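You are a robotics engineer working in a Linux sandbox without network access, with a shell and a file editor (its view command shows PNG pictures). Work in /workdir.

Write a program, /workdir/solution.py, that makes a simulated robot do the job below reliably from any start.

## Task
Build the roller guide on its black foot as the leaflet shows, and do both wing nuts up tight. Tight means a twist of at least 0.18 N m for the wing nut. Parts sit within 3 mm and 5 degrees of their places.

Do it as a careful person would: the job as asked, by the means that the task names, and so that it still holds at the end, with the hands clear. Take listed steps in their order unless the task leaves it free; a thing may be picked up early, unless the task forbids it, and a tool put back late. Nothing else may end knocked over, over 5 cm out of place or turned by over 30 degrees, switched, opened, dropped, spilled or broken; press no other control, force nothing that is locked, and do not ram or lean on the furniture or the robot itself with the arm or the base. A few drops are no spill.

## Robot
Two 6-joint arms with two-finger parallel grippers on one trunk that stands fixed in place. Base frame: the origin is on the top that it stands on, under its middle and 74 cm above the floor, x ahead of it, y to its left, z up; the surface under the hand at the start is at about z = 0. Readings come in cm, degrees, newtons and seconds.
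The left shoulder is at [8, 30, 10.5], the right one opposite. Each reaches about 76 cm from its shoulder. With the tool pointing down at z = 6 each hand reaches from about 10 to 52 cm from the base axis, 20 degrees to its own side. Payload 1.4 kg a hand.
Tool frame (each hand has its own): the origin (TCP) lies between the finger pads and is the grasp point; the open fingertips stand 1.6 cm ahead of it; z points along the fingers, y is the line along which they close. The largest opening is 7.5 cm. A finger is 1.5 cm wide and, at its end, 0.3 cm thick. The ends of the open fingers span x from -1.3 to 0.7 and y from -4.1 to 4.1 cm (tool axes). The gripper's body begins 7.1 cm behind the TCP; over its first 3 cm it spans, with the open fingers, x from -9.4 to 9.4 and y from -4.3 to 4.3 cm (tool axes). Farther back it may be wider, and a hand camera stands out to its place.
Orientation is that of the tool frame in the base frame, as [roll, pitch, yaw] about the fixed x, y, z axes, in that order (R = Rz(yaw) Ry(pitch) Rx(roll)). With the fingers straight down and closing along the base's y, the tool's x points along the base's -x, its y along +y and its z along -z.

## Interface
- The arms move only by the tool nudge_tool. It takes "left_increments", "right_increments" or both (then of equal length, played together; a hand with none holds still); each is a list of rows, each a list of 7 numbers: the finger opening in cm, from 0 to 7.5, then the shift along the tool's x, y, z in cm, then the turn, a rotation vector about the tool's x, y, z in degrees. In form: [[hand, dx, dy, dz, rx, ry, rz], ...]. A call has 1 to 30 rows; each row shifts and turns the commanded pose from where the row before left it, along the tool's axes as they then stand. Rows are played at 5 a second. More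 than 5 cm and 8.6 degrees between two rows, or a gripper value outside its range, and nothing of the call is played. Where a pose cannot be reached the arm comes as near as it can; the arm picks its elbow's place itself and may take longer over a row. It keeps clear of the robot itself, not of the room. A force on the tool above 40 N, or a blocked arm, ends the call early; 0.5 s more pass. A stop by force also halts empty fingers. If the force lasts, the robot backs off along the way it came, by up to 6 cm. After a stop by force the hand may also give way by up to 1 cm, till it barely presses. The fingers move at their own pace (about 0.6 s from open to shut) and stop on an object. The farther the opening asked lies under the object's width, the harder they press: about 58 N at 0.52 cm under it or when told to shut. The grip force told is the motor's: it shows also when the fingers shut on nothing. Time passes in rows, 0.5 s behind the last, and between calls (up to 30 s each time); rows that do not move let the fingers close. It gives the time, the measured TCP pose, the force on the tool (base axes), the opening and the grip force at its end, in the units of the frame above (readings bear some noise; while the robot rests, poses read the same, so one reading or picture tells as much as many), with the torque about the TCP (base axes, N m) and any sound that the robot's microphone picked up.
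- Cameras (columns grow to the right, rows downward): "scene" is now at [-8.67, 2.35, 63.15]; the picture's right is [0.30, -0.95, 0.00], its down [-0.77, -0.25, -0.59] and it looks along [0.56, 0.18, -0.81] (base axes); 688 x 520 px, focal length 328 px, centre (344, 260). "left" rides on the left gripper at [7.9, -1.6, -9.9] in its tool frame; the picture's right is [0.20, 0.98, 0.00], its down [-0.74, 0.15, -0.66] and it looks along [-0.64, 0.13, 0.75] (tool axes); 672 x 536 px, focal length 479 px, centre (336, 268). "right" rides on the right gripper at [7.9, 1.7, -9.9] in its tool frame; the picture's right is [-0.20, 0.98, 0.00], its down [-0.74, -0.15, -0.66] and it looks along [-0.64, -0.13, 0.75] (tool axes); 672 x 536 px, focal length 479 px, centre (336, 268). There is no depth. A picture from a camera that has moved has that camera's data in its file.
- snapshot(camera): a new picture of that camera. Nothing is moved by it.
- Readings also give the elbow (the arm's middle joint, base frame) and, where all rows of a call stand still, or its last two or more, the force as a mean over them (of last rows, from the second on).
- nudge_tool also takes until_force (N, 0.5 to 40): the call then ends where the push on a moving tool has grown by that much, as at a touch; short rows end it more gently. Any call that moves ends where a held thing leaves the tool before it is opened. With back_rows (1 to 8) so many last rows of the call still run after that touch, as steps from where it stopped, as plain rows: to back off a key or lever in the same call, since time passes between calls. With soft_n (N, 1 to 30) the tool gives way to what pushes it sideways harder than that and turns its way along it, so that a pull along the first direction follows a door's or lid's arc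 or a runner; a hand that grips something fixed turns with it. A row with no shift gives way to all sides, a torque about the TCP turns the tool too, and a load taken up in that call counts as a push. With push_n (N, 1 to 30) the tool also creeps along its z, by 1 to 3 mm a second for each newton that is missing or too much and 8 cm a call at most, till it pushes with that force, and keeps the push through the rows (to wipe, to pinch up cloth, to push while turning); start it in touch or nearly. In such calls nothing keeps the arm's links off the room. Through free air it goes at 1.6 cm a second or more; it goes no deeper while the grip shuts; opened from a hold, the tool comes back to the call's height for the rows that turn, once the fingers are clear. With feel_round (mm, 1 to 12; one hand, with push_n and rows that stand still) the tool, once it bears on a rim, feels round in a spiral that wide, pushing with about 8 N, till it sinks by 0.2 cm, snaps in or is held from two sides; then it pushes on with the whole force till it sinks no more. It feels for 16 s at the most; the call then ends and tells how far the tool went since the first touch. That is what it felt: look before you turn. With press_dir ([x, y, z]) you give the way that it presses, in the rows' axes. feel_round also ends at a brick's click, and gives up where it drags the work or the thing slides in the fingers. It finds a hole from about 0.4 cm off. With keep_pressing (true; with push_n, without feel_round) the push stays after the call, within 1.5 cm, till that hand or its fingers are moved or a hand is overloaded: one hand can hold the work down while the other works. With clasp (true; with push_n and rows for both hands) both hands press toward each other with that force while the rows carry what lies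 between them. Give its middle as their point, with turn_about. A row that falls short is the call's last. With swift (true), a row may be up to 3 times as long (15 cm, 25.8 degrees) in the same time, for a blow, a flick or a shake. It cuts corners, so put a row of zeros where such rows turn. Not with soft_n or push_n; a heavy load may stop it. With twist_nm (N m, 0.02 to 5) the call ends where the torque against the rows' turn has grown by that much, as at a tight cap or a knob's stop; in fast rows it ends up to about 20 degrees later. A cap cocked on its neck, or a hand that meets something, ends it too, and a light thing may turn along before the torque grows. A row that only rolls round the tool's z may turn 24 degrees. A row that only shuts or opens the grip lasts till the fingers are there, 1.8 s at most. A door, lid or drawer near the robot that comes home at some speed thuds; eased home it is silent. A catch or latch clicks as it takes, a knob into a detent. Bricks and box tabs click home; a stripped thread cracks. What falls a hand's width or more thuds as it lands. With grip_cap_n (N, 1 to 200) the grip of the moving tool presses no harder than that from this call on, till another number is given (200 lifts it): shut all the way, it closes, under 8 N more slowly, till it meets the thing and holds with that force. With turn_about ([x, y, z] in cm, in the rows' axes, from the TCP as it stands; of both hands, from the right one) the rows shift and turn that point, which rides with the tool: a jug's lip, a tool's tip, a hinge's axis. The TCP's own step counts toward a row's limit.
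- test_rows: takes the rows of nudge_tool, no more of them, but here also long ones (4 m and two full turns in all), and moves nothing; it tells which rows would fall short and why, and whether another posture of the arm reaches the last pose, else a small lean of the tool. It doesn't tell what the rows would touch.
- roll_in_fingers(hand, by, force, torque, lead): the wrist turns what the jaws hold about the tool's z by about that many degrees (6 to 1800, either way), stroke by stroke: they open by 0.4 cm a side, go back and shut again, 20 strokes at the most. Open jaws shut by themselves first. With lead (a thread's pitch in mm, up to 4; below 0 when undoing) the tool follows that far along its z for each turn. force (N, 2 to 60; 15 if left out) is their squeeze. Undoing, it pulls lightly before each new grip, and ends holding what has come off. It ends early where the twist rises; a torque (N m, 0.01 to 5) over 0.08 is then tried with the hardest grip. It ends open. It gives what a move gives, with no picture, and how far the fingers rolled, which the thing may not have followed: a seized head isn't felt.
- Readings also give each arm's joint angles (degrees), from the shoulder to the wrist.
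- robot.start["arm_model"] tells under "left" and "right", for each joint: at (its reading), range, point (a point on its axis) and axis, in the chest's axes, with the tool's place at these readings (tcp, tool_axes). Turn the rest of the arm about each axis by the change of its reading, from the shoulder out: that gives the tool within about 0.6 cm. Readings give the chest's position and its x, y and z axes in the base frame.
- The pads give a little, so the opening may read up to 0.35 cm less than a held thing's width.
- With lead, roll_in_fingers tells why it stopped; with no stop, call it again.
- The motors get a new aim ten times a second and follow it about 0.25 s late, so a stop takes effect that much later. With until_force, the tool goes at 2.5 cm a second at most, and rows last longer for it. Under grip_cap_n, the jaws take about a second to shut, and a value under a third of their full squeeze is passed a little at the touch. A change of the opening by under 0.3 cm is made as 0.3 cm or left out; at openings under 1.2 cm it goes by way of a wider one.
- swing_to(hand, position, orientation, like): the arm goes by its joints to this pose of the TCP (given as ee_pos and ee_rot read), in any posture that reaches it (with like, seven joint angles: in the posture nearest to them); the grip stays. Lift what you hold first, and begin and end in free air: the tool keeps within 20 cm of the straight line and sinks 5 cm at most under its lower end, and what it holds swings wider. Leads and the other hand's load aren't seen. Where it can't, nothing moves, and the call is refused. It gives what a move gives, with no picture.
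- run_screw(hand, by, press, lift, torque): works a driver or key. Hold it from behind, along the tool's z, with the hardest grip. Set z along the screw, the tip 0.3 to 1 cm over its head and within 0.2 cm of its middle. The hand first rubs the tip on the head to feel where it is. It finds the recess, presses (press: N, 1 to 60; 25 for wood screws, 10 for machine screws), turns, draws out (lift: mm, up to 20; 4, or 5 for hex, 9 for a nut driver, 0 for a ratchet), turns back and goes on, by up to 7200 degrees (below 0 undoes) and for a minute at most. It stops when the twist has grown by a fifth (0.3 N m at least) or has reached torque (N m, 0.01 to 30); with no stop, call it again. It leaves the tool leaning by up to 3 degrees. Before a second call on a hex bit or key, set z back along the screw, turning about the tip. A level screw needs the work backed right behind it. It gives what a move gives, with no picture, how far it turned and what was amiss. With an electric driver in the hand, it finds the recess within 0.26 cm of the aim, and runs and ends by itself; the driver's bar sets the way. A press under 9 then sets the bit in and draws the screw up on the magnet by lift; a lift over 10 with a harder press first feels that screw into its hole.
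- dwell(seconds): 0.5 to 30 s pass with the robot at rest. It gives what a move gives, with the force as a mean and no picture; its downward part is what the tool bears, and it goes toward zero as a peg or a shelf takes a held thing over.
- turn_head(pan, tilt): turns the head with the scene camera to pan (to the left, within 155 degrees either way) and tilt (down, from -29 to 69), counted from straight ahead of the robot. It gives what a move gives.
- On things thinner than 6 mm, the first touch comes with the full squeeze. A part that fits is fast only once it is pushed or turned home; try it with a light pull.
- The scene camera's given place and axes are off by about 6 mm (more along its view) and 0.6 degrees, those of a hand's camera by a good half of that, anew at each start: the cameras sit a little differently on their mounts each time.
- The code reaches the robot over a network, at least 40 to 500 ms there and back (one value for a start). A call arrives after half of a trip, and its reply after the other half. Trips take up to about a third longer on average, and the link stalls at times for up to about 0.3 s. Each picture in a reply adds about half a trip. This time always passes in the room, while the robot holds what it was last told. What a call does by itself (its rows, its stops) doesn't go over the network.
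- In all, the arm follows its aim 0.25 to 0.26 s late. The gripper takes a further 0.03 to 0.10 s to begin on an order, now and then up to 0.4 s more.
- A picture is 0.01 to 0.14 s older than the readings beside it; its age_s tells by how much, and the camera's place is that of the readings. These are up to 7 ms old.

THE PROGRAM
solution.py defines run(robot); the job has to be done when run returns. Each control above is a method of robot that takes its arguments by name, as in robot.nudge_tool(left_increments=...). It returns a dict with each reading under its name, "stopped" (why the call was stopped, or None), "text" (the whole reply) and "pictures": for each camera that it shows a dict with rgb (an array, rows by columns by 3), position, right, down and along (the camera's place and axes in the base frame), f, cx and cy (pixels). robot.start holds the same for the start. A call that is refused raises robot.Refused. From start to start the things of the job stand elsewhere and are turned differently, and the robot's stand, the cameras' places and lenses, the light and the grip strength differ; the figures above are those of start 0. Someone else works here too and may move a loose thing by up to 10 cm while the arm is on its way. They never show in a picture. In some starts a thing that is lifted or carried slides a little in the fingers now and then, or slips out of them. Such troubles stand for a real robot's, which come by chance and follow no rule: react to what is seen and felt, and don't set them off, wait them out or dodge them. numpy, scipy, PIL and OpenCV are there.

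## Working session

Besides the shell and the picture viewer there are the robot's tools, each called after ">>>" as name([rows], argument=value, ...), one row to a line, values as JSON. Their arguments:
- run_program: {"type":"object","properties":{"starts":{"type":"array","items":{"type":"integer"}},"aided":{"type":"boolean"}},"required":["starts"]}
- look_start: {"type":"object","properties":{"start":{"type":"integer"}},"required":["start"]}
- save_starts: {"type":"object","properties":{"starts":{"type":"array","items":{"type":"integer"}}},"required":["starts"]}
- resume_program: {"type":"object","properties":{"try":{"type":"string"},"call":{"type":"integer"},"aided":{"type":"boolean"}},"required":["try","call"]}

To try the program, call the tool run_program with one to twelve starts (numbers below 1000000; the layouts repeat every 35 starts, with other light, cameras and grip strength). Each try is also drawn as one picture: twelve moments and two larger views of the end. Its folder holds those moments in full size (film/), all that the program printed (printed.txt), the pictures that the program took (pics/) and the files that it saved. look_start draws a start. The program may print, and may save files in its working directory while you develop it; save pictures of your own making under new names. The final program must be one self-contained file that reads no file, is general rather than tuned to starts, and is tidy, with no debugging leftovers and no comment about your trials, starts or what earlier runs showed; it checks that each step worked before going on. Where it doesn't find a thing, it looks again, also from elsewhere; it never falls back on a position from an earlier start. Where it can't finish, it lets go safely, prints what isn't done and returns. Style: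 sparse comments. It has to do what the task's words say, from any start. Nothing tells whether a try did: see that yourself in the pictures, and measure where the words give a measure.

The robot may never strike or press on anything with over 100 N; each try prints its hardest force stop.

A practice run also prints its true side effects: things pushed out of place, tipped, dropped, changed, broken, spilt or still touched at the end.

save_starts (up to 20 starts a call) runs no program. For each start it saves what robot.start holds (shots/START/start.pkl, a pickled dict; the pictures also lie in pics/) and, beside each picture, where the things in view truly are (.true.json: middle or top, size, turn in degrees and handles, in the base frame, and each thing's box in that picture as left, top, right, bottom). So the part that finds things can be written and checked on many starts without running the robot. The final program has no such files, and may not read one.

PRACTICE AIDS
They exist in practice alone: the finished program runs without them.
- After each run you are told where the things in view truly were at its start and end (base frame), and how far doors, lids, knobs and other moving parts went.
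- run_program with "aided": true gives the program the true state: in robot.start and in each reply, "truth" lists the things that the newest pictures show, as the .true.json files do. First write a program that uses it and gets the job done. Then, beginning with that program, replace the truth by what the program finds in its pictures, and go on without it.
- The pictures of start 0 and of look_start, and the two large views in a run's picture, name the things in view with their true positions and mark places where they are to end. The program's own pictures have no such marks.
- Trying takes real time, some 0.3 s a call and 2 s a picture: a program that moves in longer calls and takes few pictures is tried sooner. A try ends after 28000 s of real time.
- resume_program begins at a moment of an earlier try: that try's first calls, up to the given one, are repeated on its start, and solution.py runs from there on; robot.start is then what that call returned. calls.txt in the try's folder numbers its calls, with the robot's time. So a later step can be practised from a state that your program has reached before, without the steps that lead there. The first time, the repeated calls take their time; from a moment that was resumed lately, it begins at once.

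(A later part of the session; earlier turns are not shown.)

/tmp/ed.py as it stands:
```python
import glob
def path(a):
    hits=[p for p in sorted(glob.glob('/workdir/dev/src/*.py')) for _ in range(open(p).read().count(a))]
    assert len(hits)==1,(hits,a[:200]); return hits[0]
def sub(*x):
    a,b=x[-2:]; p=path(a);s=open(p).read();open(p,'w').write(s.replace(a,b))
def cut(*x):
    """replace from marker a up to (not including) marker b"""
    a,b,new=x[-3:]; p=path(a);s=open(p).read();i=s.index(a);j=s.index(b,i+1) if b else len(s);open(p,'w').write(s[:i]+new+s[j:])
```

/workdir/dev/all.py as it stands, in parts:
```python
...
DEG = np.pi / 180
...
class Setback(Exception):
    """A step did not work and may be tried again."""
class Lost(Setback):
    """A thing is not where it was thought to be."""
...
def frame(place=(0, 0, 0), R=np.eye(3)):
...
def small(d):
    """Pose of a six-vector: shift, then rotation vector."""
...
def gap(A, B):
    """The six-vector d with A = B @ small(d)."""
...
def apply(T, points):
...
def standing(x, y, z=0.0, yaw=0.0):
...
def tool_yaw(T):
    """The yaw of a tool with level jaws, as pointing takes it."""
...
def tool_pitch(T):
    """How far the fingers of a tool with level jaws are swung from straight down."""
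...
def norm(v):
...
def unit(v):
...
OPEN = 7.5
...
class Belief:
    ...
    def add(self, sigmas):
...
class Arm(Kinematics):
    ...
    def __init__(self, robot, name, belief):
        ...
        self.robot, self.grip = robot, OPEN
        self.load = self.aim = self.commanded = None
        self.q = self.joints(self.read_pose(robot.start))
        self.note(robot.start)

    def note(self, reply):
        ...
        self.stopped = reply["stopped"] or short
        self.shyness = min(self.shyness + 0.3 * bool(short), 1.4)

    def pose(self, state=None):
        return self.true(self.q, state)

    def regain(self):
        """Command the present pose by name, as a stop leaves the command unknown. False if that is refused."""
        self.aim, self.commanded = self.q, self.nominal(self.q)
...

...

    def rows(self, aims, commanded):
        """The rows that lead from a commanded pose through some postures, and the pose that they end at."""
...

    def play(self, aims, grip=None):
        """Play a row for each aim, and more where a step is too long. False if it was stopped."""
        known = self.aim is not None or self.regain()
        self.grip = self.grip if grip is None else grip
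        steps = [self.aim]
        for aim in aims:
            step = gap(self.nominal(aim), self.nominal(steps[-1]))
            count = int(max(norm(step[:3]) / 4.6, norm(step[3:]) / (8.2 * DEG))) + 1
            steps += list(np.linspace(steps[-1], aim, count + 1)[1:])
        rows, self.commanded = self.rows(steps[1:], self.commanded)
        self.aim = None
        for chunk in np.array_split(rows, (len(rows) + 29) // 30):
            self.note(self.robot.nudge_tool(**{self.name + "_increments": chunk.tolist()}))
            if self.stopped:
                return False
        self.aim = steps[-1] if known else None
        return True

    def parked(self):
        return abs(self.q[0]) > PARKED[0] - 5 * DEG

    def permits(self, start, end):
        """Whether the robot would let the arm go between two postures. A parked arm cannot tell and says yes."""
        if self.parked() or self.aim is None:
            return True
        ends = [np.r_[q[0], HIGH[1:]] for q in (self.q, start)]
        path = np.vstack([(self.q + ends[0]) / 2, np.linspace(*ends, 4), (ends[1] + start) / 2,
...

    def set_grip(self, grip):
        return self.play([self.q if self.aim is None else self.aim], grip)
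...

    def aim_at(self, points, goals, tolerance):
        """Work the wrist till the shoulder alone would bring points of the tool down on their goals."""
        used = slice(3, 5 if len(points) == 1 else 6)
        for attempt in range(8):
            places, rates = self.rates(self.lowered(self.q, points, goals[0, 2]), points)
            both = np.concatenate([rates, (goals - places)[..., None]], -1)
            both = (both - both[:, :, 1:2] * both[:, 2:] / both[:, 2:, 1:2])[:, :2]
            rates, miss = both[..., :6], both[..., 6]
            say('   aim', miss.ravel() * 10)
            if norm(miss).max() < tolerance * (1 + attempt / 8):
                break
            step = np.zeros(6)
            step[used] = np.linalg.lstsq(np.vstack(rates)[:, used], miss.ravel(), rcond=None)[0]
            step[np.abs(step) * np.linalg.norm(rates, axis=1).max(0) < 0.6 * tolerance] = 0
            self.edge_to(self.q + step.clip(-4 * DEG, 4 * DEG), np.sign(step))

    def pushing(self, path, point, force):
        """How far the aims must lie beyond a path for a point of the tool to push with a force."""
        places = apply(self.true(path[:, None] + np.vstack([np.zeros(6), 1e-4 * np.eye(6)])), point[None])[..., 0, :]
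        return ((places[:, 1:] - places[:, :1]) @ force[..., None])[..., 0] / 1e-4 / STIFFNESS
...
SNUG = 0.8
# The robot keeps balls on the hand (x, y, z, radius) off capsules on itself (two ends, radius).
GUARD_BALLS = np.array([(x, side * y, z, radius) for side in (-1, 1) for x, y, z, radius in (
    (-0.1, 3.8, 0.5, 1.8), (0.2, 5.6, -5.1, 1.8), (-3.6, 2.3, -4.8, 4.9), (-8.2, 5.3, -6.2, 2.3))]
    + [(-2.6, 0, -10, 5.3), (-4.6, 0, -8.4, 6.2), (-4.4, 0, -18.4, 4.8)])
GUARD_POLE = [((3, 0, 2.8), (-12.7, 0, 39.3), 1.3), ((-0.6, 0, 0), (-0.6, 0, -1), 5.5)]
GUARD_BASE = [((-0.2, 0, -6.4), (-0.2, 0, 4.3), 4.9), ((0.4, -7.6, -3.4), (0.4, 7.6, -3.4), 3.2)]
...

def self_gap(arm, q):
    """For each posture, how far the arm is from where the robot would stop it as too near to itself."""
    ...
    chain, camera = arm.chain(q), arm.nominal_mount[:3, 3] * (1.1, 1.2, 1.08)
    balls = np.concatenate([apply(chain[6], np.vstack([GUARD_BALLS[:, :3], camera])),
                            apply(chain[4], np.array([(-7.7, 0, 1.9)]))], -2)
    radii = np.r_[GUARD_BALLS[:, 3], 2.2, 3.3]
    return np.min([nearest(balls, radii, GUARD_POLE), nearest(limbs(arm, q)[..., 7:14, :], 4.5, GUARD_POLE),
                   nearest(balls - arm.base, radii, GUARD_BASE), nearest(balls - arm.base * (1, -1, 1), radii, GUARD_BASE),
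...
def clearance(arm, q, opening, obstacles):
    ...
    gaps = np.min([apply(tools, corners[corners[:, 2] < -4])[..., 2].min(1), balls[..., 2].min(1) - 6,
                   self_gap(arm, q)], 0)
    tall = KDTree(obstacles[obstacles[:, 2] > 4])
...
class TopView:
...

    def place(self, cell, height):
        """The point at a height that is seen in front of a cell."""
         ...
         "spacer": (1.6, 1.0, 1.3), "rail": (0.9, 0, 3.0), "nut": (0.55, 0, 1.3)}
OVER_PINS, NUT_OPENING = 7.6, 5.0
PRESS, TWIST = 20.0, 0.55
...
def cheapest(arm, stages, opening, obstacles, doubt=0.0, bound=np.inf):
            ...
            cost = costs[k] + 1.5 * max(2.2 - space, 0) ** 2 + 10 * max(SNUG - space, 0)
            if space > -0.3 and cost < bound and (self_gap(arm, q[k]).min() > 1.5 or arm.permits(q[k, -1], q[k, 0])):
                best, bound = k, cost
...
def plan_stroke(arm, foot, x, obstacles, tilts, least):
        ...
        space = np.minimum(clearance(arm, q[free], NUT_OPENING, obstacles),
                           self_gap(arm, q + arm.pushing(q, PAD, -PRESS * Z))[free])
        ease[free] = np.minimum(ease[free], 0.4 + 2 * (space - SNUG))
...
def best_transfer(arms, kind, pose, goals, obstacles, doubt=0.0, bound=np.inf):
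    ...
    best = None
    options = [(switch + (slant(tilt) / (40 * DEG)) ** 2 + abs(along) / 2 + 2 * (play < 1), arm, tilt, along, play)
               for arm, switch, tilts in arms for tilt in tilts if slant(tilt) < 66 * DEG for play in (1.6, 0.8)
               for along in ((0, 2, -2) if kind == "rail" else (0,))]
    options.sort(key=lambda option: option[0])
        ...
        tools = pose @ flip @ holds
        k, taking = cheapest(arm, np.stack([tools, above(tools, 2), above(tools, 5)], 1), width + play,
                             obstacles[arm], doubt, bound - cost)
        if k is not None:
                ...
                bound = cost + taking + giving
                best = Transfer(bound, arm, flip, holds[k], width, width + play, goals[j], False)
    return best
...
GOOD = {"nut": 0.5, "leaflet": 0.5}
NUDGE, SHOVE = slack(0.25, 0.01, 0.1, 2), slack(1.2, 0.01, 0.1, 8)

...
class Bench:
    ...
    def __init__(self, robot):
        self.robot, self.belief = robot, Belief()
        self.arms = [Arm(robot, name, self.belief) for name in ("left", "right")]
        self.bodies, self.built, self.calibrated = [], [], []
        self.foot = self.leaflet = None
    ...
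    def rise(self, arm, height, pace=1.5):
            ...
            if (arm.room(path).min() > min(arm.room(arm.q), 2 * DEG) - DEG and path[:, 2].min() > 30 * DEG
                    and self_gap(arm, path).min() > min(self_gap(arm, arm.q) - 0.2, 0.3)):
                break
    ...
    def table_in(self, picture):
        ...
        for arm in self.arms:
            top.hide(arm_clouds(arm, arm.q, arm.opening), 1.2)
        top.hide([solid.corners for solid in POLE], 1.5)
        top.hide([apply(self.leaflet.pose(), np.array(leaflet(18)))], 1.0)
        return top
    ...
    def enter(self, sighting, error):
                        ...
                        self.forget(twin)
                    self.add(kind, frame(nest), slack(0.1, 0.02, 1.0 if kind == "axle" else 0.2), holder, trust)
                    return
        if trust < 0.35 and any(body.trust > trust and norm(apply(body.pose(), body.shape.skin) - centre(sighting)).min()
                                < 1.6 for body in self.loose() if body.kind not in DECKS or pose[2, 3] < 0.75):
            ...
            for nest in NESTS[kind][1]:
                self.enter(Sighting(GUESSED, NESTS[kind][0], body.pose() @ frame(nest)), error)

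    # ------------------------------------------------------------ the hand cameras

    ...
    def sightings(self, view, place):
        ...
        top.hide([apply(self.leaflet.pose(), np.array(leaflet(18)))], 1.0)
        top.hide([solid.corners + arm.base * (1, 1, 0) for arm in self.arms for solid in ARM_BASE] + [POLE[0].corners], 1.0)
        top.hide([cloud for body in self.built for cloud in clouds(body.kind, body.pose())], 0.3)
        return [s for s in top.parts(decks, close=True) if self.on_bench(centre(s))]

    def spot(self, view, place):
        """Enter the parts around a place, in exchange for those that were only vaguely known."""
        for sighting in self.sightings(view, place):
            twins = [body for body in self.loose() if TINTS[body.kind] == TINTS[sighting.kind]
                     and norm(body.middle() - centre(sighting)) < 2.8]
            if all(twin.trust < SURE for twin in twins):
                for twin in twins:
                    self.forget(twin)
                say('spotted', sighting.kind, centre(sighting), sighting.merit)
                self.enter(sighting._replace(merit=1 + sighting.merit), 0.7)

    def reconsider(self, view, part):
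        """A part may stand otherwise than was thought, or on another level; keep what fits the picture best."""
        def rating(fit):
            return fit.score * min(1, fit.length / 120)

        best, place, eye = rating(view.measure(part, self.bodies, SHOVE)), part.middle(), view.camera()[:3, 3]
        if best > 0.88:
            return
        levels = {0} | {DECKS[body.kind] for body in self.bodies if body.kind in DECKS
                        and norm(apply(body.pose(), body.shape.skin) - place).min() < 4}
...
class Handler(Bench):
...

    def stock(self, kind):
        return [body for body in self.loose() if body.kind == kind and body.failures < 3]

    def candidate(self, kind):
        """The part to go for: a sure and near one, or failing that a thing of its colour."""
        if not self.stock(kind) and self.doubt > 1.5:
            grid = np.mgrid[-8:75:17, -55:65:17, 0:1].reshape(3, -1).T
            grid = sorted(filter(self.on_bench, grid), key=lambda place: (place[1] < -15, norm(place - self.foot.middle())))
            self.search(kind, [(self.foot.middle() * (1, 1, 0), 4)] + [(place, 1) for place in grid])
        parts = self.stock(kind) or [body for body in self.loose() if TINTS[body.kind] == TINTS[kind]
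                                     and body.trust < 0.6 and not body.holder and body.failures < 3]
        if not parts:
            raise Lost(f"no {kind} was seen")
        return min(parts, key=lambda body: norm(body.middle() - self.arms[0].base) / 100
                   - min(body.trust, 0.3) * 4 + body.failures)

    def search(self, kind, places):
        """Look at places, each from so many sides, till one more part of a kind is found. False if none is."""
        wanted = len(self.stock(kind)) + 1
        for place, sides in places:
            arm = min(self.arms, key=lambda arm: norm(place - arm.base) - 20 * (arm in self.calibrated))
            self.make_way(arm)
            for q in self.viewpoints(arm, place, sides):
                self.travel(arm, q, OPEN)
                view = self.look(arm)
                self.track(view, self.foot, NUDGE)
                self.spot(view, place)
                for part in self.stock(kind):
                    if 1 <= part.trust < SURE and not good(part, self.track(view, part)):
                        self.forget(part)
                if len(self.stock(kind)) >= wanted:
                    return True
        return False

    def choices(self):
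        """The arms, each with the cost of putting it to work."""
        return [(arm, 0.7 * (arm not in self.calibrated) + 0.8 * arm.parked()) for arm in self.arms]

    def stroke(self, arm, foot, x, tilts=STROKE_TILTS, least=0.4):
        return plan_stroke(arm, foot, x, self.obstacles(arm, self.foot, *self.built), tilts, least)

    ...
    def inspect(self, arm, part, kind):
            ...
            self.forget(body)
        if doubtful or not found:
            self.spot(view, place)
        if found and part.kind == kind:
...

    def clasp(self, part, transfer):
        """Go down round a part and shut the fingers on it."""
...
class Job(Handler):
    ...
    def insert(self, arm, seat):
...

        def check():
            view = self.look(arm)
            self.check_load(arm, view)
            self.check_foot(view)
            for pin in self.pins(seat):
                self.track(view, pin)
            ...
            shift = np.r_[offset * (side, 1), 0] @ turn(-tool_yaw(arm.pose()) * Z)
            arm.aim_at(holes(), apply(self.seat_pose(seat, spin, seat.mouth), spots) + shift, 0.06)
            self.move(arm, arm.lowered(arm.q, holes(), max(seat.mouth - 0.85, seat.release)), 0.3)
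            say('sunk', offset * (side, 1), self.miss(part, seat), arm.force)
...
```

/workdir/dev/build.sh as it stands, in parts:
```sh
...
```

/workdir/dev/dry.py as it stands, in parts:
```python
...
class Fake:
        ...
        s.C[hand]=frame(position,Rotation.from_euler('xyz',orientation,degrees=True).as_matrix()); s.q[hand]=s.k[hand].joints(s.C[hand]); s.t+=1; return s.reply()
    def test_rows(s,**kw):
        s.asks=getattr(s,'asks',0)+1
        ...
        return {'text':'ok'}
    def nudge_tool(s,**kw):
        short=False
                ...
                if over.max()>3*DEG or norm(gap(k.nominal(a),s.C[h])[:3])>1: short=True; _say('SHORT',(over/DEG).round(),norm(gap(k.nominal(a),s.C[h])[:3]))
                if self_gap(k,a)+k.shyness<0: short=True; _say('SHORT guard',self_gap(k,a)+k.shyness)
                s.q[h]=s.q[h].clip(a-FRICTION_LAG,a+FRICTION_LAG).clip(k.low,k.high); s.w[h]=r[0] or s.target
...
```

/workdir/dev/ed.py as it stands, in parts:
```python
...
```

```bash
cd /workdir; cp dev/ed.py /tmp/ed.py; cat > /tmp/e1.py <<'EOF'
from ed import *
# --- a stop resets the command of both arms
sub('''        self.load = self.aim = self.commanded = None
''','''        self.load = self.aim = self.commanded = self.twin = None
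''')
sub('''        self.shyness = min(self.shyness + 0.3 * bool(short), 1.4)
''','''        self.shyness = min(self.shyness + 0.3 * bool(short), 1.4)
        if self.stopped and self.twin:
            self.twin.aim = None
''')
sub('''"""Command the present pose by name, as a stop leaves the command unknown. False if that is refused."""''',
    '''"""Command the present pose by name, as a stop of either arm leaves the command unknown. False if refused."""''')
sub('''        self.arms = [Arm(robot, name, self.belief) for name in ("left", "right")]
''','''        self.arms = left, right = [Arm(robot, name, self.belief) for name in ("left", "right")]
        left.twin, right.twin = right, left
''')
cut('''    def rows(self, aims, commanded):''','''    def set_grip(self, grip):''','''    def play(self, aims, grip=None):
        """Play a row for each aim, and more where a step is too long. False if it was stopped."""
        known = self.aim is not None or self.regain()
        self.grip = self.grip if grip is None else grip
        steps = [self.aim]
        for aim in aims:
            step = gap(self.nominal(aim), self.nominal(steps[-1]))
            count = int(max(norm(step[:3]) / 4.6, norm(step[3:]) / (8.2 * DEG))) + 1
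            steps += list(np.linspace(steps[-1], aim, count + 1)[1:])
        rows, units = [], np.repeat([1, DEG], 3)
        for pose in self.nominal(np.array(steps[1:])):
            # The robot takes two decimals; what is rounded off goes into the next row.
            rows.append(np.r_[self.grip, gap(pose, self.commanded) / units].round(2))
            self.commanded = self.commanded @ small(rows[-1][1:] * units)
        self.aim = None
        for chunk in np.array_split(rows, (len(rows) + 29) // 30):
            self.note(self.robot.nudge_tool(**{self.name + "_increments": chunk.tolist()}))
            if self.stopped:
                return False
        self.aim = steps[-1] if known else None
        return True

    def parked(self):
        return abs(self.q[0]) > PARKED[0] - 5 * DEG

''')
cut('''    def aim_at(self, points, goals, tolerance):''','''    def pushing(self''','''    def aim_at(self, points, goals, tolerance):
        """Work the wrist till the shoulder alone would bring points of the tool down on their goals. False if in vain."""
        used = slice(3, 5 if len(points) == 1 else 6)
        for attempt in range(9):
            places, rates = self.rates(self.lowered(self.q, points, goals[0, 2]), points)
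            both = np.concatenate([rates, (goals - places)[..., None]], -1)
            both = (both - both[:, :, 1:2] * both[:, 2:] / both[:, 2:, 1:2])[:, :2]
            rates, miss = both[..., :6], both[..., 6]
            say('   aim', miss.ravel() * 10)
            if norm(miss).max() < tolerance * (1 + attempt ** 2 / 32):
                return True
            step = np.zeros(6)
            step[used] = np.linalg.lstsq(np.vstack(rates)[:, used], miss.ravel(), rcond=None)[0]
            step[np.abs(step) * np.linalg.norm(rates, axis=1).max(0) < 0.6 * tolerance] = 0
            self.edge_to(self.q + step.clip(-4 * DEG, 4 * DEG), np.sign(step))
        self.aim = None
        return False

''')
sub('''            arm.aim_at(holes(), apply(self.seat_pose(seat, spin, seat.mouth), spots) + shift, 0.06)
''','''            if not arm.aim_at(holes(), apply(self.seat_pose(seat, spin, seat.mouth), spots) + shift, 0.06):
                continue
''')
# --- guard follows the opening
cut('''# The robot keeps balls on the hand''','''GUARD_POLE =''','''# The robot keeps balls on the hand (x, y, z, radius) off capsules on itself (two ends, radius).
GUARD_FINGER = np.array([(-0.1, 0.05, 0.5, 1.8), (0.2, 1.85, -5.1, 1.8)])
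GUARD_HAND = np.array([(-3.6, -2.3, -4.8, 4.9), (-3.6, 2.3, -4.8, 4.9), (-8.2, -5.3, -6.2, 2.3), (-8.2, 5.3, -6.2, 2.3),
                       (-2.6, 0, -10, 5.3), (-4.6, 0, -8.4, 6.2), (-4.4, 0, -18.4, 4.8)])
''')
sub('def self_gap(arm, q):','def self_gap(arm, q, opening):')
sub('''    balls = np.concatenate([apply(chain[6], np.vstack([GUARD_BALLS[:, :3], camera])),
                            apply(chain[4], np.array([(-7.7, 0, 1.9)]))], -2)
    radii = np.r_[GUARD_BALLS[:, 3], 2.2, 3.3]
''','''    fingers = GUARD_FINGER + (0, opening / 2, 0, 0.35 * (1 - opening / OPEN))
    hand = np.vstack([fingers, fingers * (1, -1, 1, 1), GUARD_HAND, np.r_[camera, 2.2]])
    balls = np.concatenate([apply(chain[6], hand[:, :3]), apply(chain[4], np.array([(-7.7, 0, 1.9)]))], -2)
    radii = np.r_[hand[:, 3], 3.3]
''')
sub('''                   self_gap(arm, q)], 0)''','''                   self_gap(arm, q, opening)], 0)''')
sub(''' and (self_gap(arm, q[k]).min() > 1.5 or arm.permits(q[k, -1], q[k, 0])):''',''':''')
sub('''self_gap(arm, q + arm.pushing(q, PAD, -PRESS * Z))[free])''','''self_gap(arm, q + arm.pushing(q, PAD, -PRESS * Z), 0)[free])''')
sub('''                    and self_gap(arm, path).min() > min(self_gap(arm, arm.q) - 0.2, 0.3)):''',
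    '''                    and self_gap(arm, path, arm.opening).min() > min(self_gap(arm, arm.q, arm.opening) - 0.2, 0.3)):''')
sub('''    options = [(switch + (slant(tilt) / (40 * DEG)) ** 2 + abs(along) / 2 + 2 * (play < 1), arm, tilt, along, play)
               for arm, switch, tilts in arms for tilt in tilts if slant(tilt) < 66 * DEG for play in (1.6, 0.8)
               for along in ((0, 2, -2) if kind == "rail" else (0,))]''',
'''    options = [(switch + (slant(tilt) / (40 * DEG)) ** 2 + abs(along) / 2 + unusual, arm, tilt, along, play)
               for arm, switch, tilts in arms for tilt in tilts if slant(tilt) < 66 * DEG
               for play, unusual in PLAYS for along in ((0, 2, -2) if kind == "rail" else (0,))]''')
sub('''        k, taking = cheapest(arm, np.stack([tools, above(tools, 2), above(tools, 5)], 1), width + play,
''','''        opening = min(width + play, OPEN)
        k, taking = cheapest(arm, np.stack([tools, above(tools, 2), above(tools, 5)], 1), opening,
''')
sub('''holds[k], width, width + play, goals[j], False)''','''holds[k], width, opening, goals[j], False)''')
sub('''OVER_PINS, NUT_OPENING =''','''# How much wider than a part the fingers open, and what that costs.
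PLAYS = ((1.6, 0), (0.8, 2), (OPEN, 4))
OVER_PINS, NUT_OPENING =''')
# --- an axle that has gone in is not followed any more
sub('''        def check():
            view = self.look(arm)
            self.check_load(arm, view)
''','''        def check():
            view = self.look(arm)
            if seat.kind != "axle" or not entered():
                self.check_load(arm, view)
''')
EOF
cd /tmp && python e1.py && cd /workdir && sed -i 's/self_gap(k,a)/self_gap(k,a,s.w[h])/g' dev/dry.py && python - <<'EOF'
s=open('/workdir/dev/dry.py').read()
i=s.index('    def test_rows'); j=s.index('    def nudge_tool')
open('/workdir/dev/dry.py','w').write(s[:i]+s[j:])
EOF
cat > dev/t80.py <<'EOF'
from lib import *
import time
run,n,kind,x,y=sys.argv[1],sys.argv[2],sys.argv[3],float(sys.argv[4]),float(sys.argv[5])
j=state(f'/workdir/runs/{run}/state{n}.pkl')
for a in j.arms: a.shyness=.5
j.doubt=0
A=pickle.load(open('layouts.pkl','rb'))[int(run.split('start')[1])%35]
t=min((t for L in A.values() for t in L),key=lambda t:np.hypot(t['centre'][0]-x,t['centre'][1]-y)); print(t['name'],t['centre'],t['yaw'],t['tilt'])
for b in j.loose():
    if norm(b.middle()[:2]-t['centre'][:2])<2.5: j.forget(b)
p=j.add(kind,standing(*t['centre'][:2],0,t['yaw']*DEG),slack(.1),trust=3)
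seat=next(s for s in SEATS if s.kind==kind and s not in [b.seat for b in j.built])
t0=time.time(); tr=j.plan(p,seat); print(show(tr),tr and (tr.opening,tr.relay),time.time()-t0)
if tr:
    T=p.pose()@tr.flip@tr.grasp; q=tr.arm.reach(T); print(q/DEG,tool_yaw(T)/DEG,tool_pitch(T)/DEG,'gap open/closed',self_gap(tr.arm,q,tr.opening)+.5,self_gap(tr.arm,q,tr.width)+.5)
EOF
ls runs/035_start29/state* runs/035_start47/state* | tail -50 | tr '\n' ' '
```

```text
runs/035_start29/state046.pkl runs/035_start29/state066.pkl runs/035_start29/state093.pkl runs/035_start29/state111.pkl runs/035_start29/state129.pkl runs/035_start29/state148.pkl runs/035_start29/state170.pkl runs/035_start29/state191.pkl runs/035_start29/state208.pkl runs/035_start29/state244.pkl runs/035_start29/state262.pkl runs/035_start29/state282.pkl runs/035_start29/state308.pkl runs/035_start29/state327.pkl runs/035_start29/state354.pkl runs/035_start29/state372.pkl runs/035_start29/state496.pkl runs/035_start47/state048.pkl runs/035_start47/state069.pkl runs/035_start47/state090.pkl runs/035_start47/state110.pkl runs/035_start47/state128.pkl runs/035_start47/state147.pkl runs/035_start47/state166.pkl runs/035_start47/state192.pkl 
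```

```bash
cd /workdir/dev; export OMP_NUM_THREADS=1; python t80.py 035_start47 192 bush 10 20; python t80.py 035_start29 496 nut 12 -37; sed -n 1,12p ../runs/035_start29/say.txt | grep survey | cut -c1-400
```

```text
bronze bush [9.8, 19.8, 1.4] 60.0 0
['left', 'cost 9.3 tilt 25', 'goal', array([30.702,  8.764,  4.018])] (7.5, False) 12.621966361999512
[-57.419   6.541 117.571  81.565   5.892 -11.243] -45.000000000000014 -24.99999999999999 gap open/closed 1.3112992898185751 -0.15272052890908805
wing nut [12.4, -36.6, 0.9] -143.0 0
['right', 'cost 26.6 tilt 35', 'goal', array([ 10.5, -12.5,   0. ])] (2.9000000000000004, True) 27.156378030776978
[  5.761   2.974 131.689  76.654  16.752 -26.327] 36.99999999999998 -35.00000000000001 gap open/closed 0.21363883944725082 0.21363883944725082
 12   27 survey lea(66,7)1.0 sta(44,32)0.9 foo(30,6)0.9 tra(36,-16)0.9 spa(36,-19)0.0 spa(36,-14)0.0 boa(30,25)1.0 rai(47,-8)0.9 spa(40,-13)0.9 bus(9,15)0.9 rol(41,-33)0.9 bus(43,8)0.9 rol(30,-32)0.9 bus(40,22)0.9 nut(13,-7)0.8 spa(25,-4)0.8 rol(21,-43)0.6 was(26,21)0.6 was(27,26)0.5 was(27,31)0.5 axl(44,28)0.3 axl(44,32)0.3 axl(44,37)0.2
```

```bash
cd /workdir; cat > /tmp/e2.py <<'EOF'
from ed import *
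sub('''    def place(self, cell, height):''','''    def hide_robot(self, clouds, grow):
        """Leave out a part of the robot; what is orange or gold there belongs to a thing close by."""
        robot = self.silhouette(clouds, grow)
        self.shown &= ~robot | self.orange | self.gold
        self.ground |= robot & swollen(self.orange | self.gold, 11)

    def place(self, cell, height):''')
sub('''            top.hide(arm_clouds(arm, arm.q, arm.opening), 1.2)
        top.hide([solid.corners for solid in POLE], 1.5)
''','''            top.hide_robot(arm_clouds(arm, arm.q, arm.opening), 1.2)
        top.hide_robot([solid.corners for solid in POLE], 1.5)
''')
sub('''        top.hide([solid.corners + arm.base * (1, 1, 0) for arm in self.arms for solid in ARM_BASE] + [POLE[0].corners], 1.0)
''','''        top.hide_robot([solid.corners + arm.base * (1, 1, 0) for arm in self.arms for solid in ARM_BASE], 1.0)
        top.hide_robot([POLE[0].corners], 1.0)
''')
cut('''    def spot(self, view, place):''','''    def reconsider(''','''    def spot(self, view, place):
        """Enter the parts around a place, in exchange for those that were vaguely known. Gives the sure ones."""
        sure = []
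        for sighting in self.sightings(view, place):
            twins = [body for body in self.loose() if TINTS[body.kind] == TINTS[sighting.kind]
                     and norm(body.middle() - centre(sighting)) < 2.8]
            if all(twin.trust < SURE for twin in twins):
                for twin in twins:
                    self.forget(twin)
                say('spotted', sighting.kind, centre(sighting), sighting.merit)
                body = self.enter(sighting._replace(merit=1 + sighting.merit), 0.7 if view.arm in self.calibrated else 2.5)
                if not body.holder:
                    self.reconsider(view, body)
                if good(body, self.track(view, body)):
                    sure.append(body)
                else:
                    body.failures = min([twin.failures for twin in twins], default=TRIES)
        return sure

''')
sub('''                    self.add(kind, frame(nest), slack(0.1, 0.02, 1.0 if kind == "axle" else 0.2), holder, trust)
                    return
''','''                    return self.add(kind, frame(nest), slack(0.1, 0.02, 1.0 if kind == "axle" else 0.2), holder, trust)
''')
sub('''                self.enter(Sighting(GUESSED, NESTS[kind][0], body.pose() @ frame(nest)), error)
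''','''                self.enter(Sighting(GUESSED, NESTS[kind][0], body.pose() @ frame(nest)), error)
        return body
''')
sub('''NUDGE, SHOVE = slack''','''TRIES = 3
NUDGE, SHOVE = slack''')
cut('''    def stock(self, kind):''','''    def choices(self):''','''    def stock(self, kind):
        return [body for body in self.loose() if body.kind == kind and body.failures < TRIES]

    def candidate(self, kind):
        """The part to go for: a sure and near one, or failing that a thing of its colour."""
        if not self.stock(kind) and self.doubt:
            self.search(kind, self.hiding_places())
        parts = self.stock(kind) or [body for body in self.loose() if TINTS[body.kind] == TINTS[kind]
                                     and body.trust < 0.6 and not body.holder and body.failures < TRIES]
        if not parts:
            raise Lost(f"no {kind} was seen")
        return min(parts, key=lambda body: norm(body.middle() - self.arms[0].base) / 100
                   - min(body.trust, 0.3) * 4 + body.failures)

    def hiding_places(self):
        """Places with the number of sides to look from: the scene camera's blind spots, later all the bench."""
        foot, eye = self.foot.middle() * (1, 1, 0), np.array(self.robot.start["pictures"]["scene"]["position"])
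        yield foot, 4
        for arm in self.arms:
            for reach, sides in ((15, 3), (28, 1)):
                yield (arm.base + reach * unit((arm.base - eye) * (1, 1, 0))) * (1, 1, 0), sides
        grid = filter(self.on_bench, np.mgrid[-8:75:17, -55:65:17, 0:1].reshape(3, -1).T if self.doubt > 1.5 else ())
        for place in sorted(grid, key=lambda place: (place[1] < -15, norm(place - foot))):
            yield place, 1

    def search(self, kind, places):
        """Look at places, each from so many sides, till a part of a kind is found. False if none is."""
        for place, sides in places:
            arms = sorted(self.arms, key=lambda arm: norm(place - arm.base) - 20 * (arm in self.calibrated))
            arm = next((arm for arm in arms if list(self.viewpoints(arm, place, 1))), arms[0])
            for q in self.viewpoints(arm, place, sides):
                self.make_way(arm)
                self.travel(arm, q, OPEN)
                view = self.look(arm)
                self.track(view, self.foot, NUDGE)
                if any(part.kind == kind for part in self.spot(view, place)):
                    return True
        return False

''')
cut('''        if doubtful or not found:
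            self.spot(view, place)''','''    def clasp(self''','''        sure = [part] * bool(found) + (self.spot(view, place) if doubtful or not found else [])
        sure = [body for body in sure if body.kind == kind]
        if not sure:
            raise Setback(f"no {kind} where one was expected")
        return min(sure, key=lambda body: norm(body.middle() - place))

''')
EOF
cd /tmp && python e2.py; cd /workdir/dev; cat t73.py; cat t48.py; cat replay.py
```

```text
from lib import *
import lib, io, time
class U(pickle.Unpickler):
    def persistent_load(s,k): return None
    def find_class(s,m,n):
        if m in('replay','lib','__main__','job') and hasattr(lib,n): return getattr(lib,n)
        return super().find_class(m,n)
for f,kind,place in [('s15_320','spacer',(40.5,-3.9)),('s15_322','spacer',(40.5,-3.9)),('s4_150','bush',(34.8,44.8)),('s4_179','bush',(34.7,13.3)),('s33_198','bush',(50,26.9)),('s33_218','bush',(66.4,45.5))]:
    j,arm,v=U(io.BytesIO(pickle.load(open(f'/tmp/{f}.pkl','rb')))).load()
    part=min((b for b in j.bodies if b.kind==kind),key=lambda b:norm(b.middle()[:2]-place))
    print('=====',f,part.middle(),upright(part.pose()),part.holder and part.holder.kind)
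    j.look=lambda a:v; t=time.time()
    try: p=j.inspect(arm,part,kind); print('->',p.middle(),upright(p.pose()),'%.1fs'%(time.time()-t))
    except Setback as e: print('SETBACK',e)
"""t48.py run n...: expected outlines over the pictures taken at those calls"""
from replay import *
import replay
run=sys.argv[1]; ns=list(map(int,sys.argv[2:]))
R=Replay(run,max(ns)+1); replay.PROXY=R; replay.say=lambda *a:None
import lib; lib.Outline=Outline
_look=Bench.look; fs=[]
def look(self,arm):
    v=_look(self,arm)
    if R.n in ns:
        st=self.belief.mean; items=[(b.shape,v.relative(b)(st),v.screens(b,self.bodies)) for b in self.bodies]
        items=[i for i in items if Outline(v,*i).length>10]
        im=draw(v,items,1.3,(0,0,*v.size)); f=f'/tmp/v{R.n}.png'; Image.fromarray(im).save(f); fs.append(f)
        print(R.n,(arm.q/DEG).round(),arm.pose()[:3,3].round(1)); pickle.dump(dumps((self,arm,v)),open(f'/tmp/v{R.n}.pkl','wb'))
    return v
Bench.look=look
j=Job(R)
try: j.build()
except (End,Setback) as e: pass
mont('/tmp/m.png',2,1,fs) if 0 else os.system('python mont.py /tmp/m.png 2 1 '+' '.join(fs))
"""Replays a run's logged replies through the code that made it."""
import glob,sys,pickle,os
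src=os.environ.get('SRC','/workdir/dev/src')
from lib import *
exec(compile(''.join(open(f).read() for f in sorted(glob.glob(src+'/*.py'))),src+'/all','exec'))
exec(open('/workdir/dev/debug.py').read())
for _k, _v in list(globals().items()):
    if isinstance(_v, type): setattr(sys.modules['job'], _k, _v)
class End(Exception):pass
class Replay:
    class Refused(Exception):pass
    def __init__(s,run,stop=10**9):
        s.L,P=loadrun(run); s.start=s.L[0]; s.n=0; s.files={p['n']:p['file'] for p in P}; s.truth=s.start.get('truth'); s.stop=stop; s.time=0
    def __getattr__(s,name):
        if name.startswith('__'): raise AttributeError
        def call(**kw):
            if s.n+1>=min(len(s.L),s.stop+1): raise End
            s.n+=1; d=s.L[s.n]
            if d['call']!=name: print('DIVERGED',s.n,name,d['call']); raise End
            if 'refused' in d: raise s.Refused(d['refused'])
            if d.get('truth'): s.truth=d['truth']
            return dict(d,pictures={c:dict(p,rgb=rgb(s.files[s.n])) for c,p in d['pictures'].items()})
        return call
class P_(pickle.Pickler):
    def persistent_id(s,o): return 'robot' if isinstance(o,Replay) else None
def dumps(o):
    import io; b=io.BytesIO(); P_(b).dump(o); return b.getvalue()
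def loads(b):
    import io,lib; return lib._U(io.BytesIO(b)).load()
```

```bash
cd /workdir; cat > /tmp/e3.py <<'EOF'
from ed import *
sub('''        """Look at places, each from so many sides, till a part of a kind is found. False if none is."""
''','''        """Look at places, each from so many sides, till one more part of a kind is found. False if none is."""
        wanted = len(self.stock(kind)) + 1
''')
sub('''                if any(part.kind == kind for part in self.spot(view, place)):
''','''                self.spot(view, place)
                if len(self.stock(kind)) >= wanted:
''')
EOF
cd /tmp && python e3.py; cd /workdir/dev; cat > t81.py <<'EOF'
"""offline survey of runs against the true layouts"""
from replay import *
import replay,time
replay.say=lambda *a:None
A=pickle.load(open('/workdir/dev/layouts.pkl','rb'))
class Loose(Replay):
    def __getattr__(s,name):
        if name.startswith('__'): raise AttributeError
        def call(**kw):
            if name=='snapshot' or name=='turn_head':
                while s.L[s.n+1]['call']!=name: s.n+=1
                s.n+=1
            d=s.L[s.n]
            return dict(d,pictures={c:dict(p,rgb=rgb(s.files[s.n])) for c,p in d['pictures'].items()})
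        return call
for run in sys.argv[1:]:
    R=Loose(run); j=Job(R); s=int(run.split('start')[-1]); t=time.time()
    d=next(d for d in R.L if d['call']=='turn_head')
    for a in j.arms: a.note(dict(d,stopped=None))
    j.park=lambda a:None
    j.survey()
    T=[(NAMES[k],np.array(t['centre'])) for k,L in A[s%35].items() for t in L]
    B=[b for b in j.bodies if b.kind in GRIPS or b.kind=='foot']
    miss=[(k,p[:2].round()) for k,p in T if not any(b.kind==k and norm(b.middle()-p)<3 for b in B)]
    extra=[(b.kind,b.middle()[:2].round(),round(b.trust,2)) for b in B if b.trust>GUESSED and not any(b.kind==k and norm(b.middle()-p)<3 for k,p in T)]
    print(run.split('/')[-1],'%.0fs'%(time.time()-t),'missed',miss,'extra',extra,flush=True)
EOF
export OMP_NUM_THREADS=1; (python t81.py ../runs/035_* > /tmp/a.txt 2>&1 &  SRC=/workdir/dev/src_v7 python t81.py ../runs/035_* > /tmp/b.txt 2>&1; wait); cat /tmp/a.txt; echo; cat /tmp/b.txt
```

```text
035_start11 9s missed [] extra []
035_start13 9s missed [] extra []
035_start27 8s missed [] extra [('nut', array([ 38., -17.]), np.float64(0.77)), ('washer', array([-8.,  6.]), np.float64(0.23)), ('washer', array([-8., 15.]), np.float64(0.16)), ('washer', array([-8.,  9.]), np.float64(0.16)), ('washer', array([-8., 12.]), np.float64(0.16))]
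035_start28 8s missed [] extra [('nut', array([21., -1.]), np.float64(0.53)), ('axle', array([ 6., -3.]), np.float64(0.17))]
035_start29 8s missed [('nut', array([ 12., -37.]))] extra [('washer', array([-8., -6.]), np.float64(0.2)), ('washer', array([-8., -9.]), np.float64(0.18)), ('washer', array([ -8., -16.]), np.float64(0.18)), ('washer', array([ -8., -13.]), np.float64(0.17))]
035_start31 8s missed [] extra [('washer', array([ -8., -12.]), np.float64(0.35)), ('washer', array([-8., -5.]), np.float64(0.24))]
035_start47 8s missed [] extra [('washer', array([-7., -6.]), np.float64(0.21)), ('washer', array([-7., -9.]), np.float64(0.19)), ('washer', array([ -7., -12.]), np.float64(0.18)), ('washer', array([ -7., -15.]), np.float64(0.18))]
035_start50 8s missed [] extra [('washer', array([-8., -5.]), np.float64(0.25)), ('washer', array([-8.,  4.]), np.float64(0.24)), ('washer', array([-8., -8.]), np.float64(0.22)), ('washer', array([-8.,  8.]), np.float64(0.17))]
035_start52 9s missed [] extra [('washer', array([-8., -5.]), np.float64(0.23)), ('washer', array([-8.,  4.]), np.float64(0.23)), ('washer', array([-8.,  7.]), np.float64(0.15))]
035_start56 9s missed [] extra [('nut', array([45., 21.]), np.float64(0.18))]
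035_start6 9s missed [] extra [('washer', array([-8., -4.]), np.float64(0.24)), ('washer', array([-8., -7.]), np.float64(0.24)), ('washer', array([-8.,  6.]), np.float64(0.21)), ('washer', array([ -8., -10.]), np.float64(0.19))]
035_start68 9s missed [] extra []

035_start11 8s missed [] extra []
035_start13 9s missed [] extra []
035_start27 9s missed [] extra [('nut', array([ 38., -17.]), np.float64(0.77))]
035_start28 9s missed [] extra [('nut', array([21., -1.]), np.float64(0.53)), ('axle', array([ 6., -3.]), np.float64(0.17))]
035_start29 9s missed [('nut', array([ 12., -37.]))] extra []
035_start31 8s missed [('roller', array([8., 2.]))] extra [('nut', array([9., 2.]), np.float64(0.64))]
035_start47 8s missed [('bush', array([10., 20.]))] extra []
035_start50 8s missed [] extra []
035_start52 9s missed [] extra []
035_start56 9s missed [] extra [('nut', array([45., 21.]), np.float64(0.18))]
035_start6 9s missed [] extra []
035_start68 9s missed [] extra []
```

```bash
cd /workdir; cat > /tmp/e3.py <<'EOF'
from ed import *
sub('''what is orange or gold there''','''what is orange there''')
sub('''        self.shown &= ~robot | self.orange | self.gold
        self.ground |= robot & swollen(self.orange | self.gold, 11)
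''','''        self.shown &= ~robot | self.orange
        self.ground |= robot & swollen(self.orange, 11)
''')
EOF
cd /tmp && python e3.py; cd /workdir/dev; export OMP_NUM_THREADS=1; (python t81.py ../runs/035_* > /tmp/a.txt 2>&1 & cd ..; python dev/dry.py 12 29 3 > /tmp/b.txt 2>&1; wait); cat /tmp/a.txt; echo; cat /tmp/b.txt
```

```text
035_start11 8s missed [] extra []
035_start13 8s missed [] extra []
035_start27 9s missed [] extra [('nut', array([ 38., -17.]), np.float64(0.77))]
035_start28 9s missed [] extra [('nut', array([21., -1.]), np.float64(0.53)), ('axle', array([ 6., -3.]), np.float64(0.17))]
035_start29 9s missed [('nut', array([ 12., -37.]))] extra []
035_start31 8s missed [] extra []
035_start47 8s missed [] extra []
035_start50 8s missed [] extra []
035_start52 9s missed [] extra []
035_start56 9s missed [] extra [('nut', array([45., 21.]), np.float64(0.18))]
035_start6 9s missed [] extra []
035_start68 9s missed [] extra []

12 | done | 138s sim 1214 calls 473 pics 168 asks 0 relays 0 | SHORT guard -0.43 | SHORT guard -0.35 | SETBACK the left arm was stopped: hand out of reach
29 | done | 31s sim 1209 calls 464 pics 169 asks 0 relays 0
3 | done | 25s sim 1182 calls 466 pics 165 asks 0 relays 0 | slide [15.4  9. ] [19.435 10.311] 0.00 left cost 0.3 tilt 0 
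```

```bash
cd /workdir; dev/build.sh; cp -r dev/src dev/src_v8
```

```text
(no output)
```

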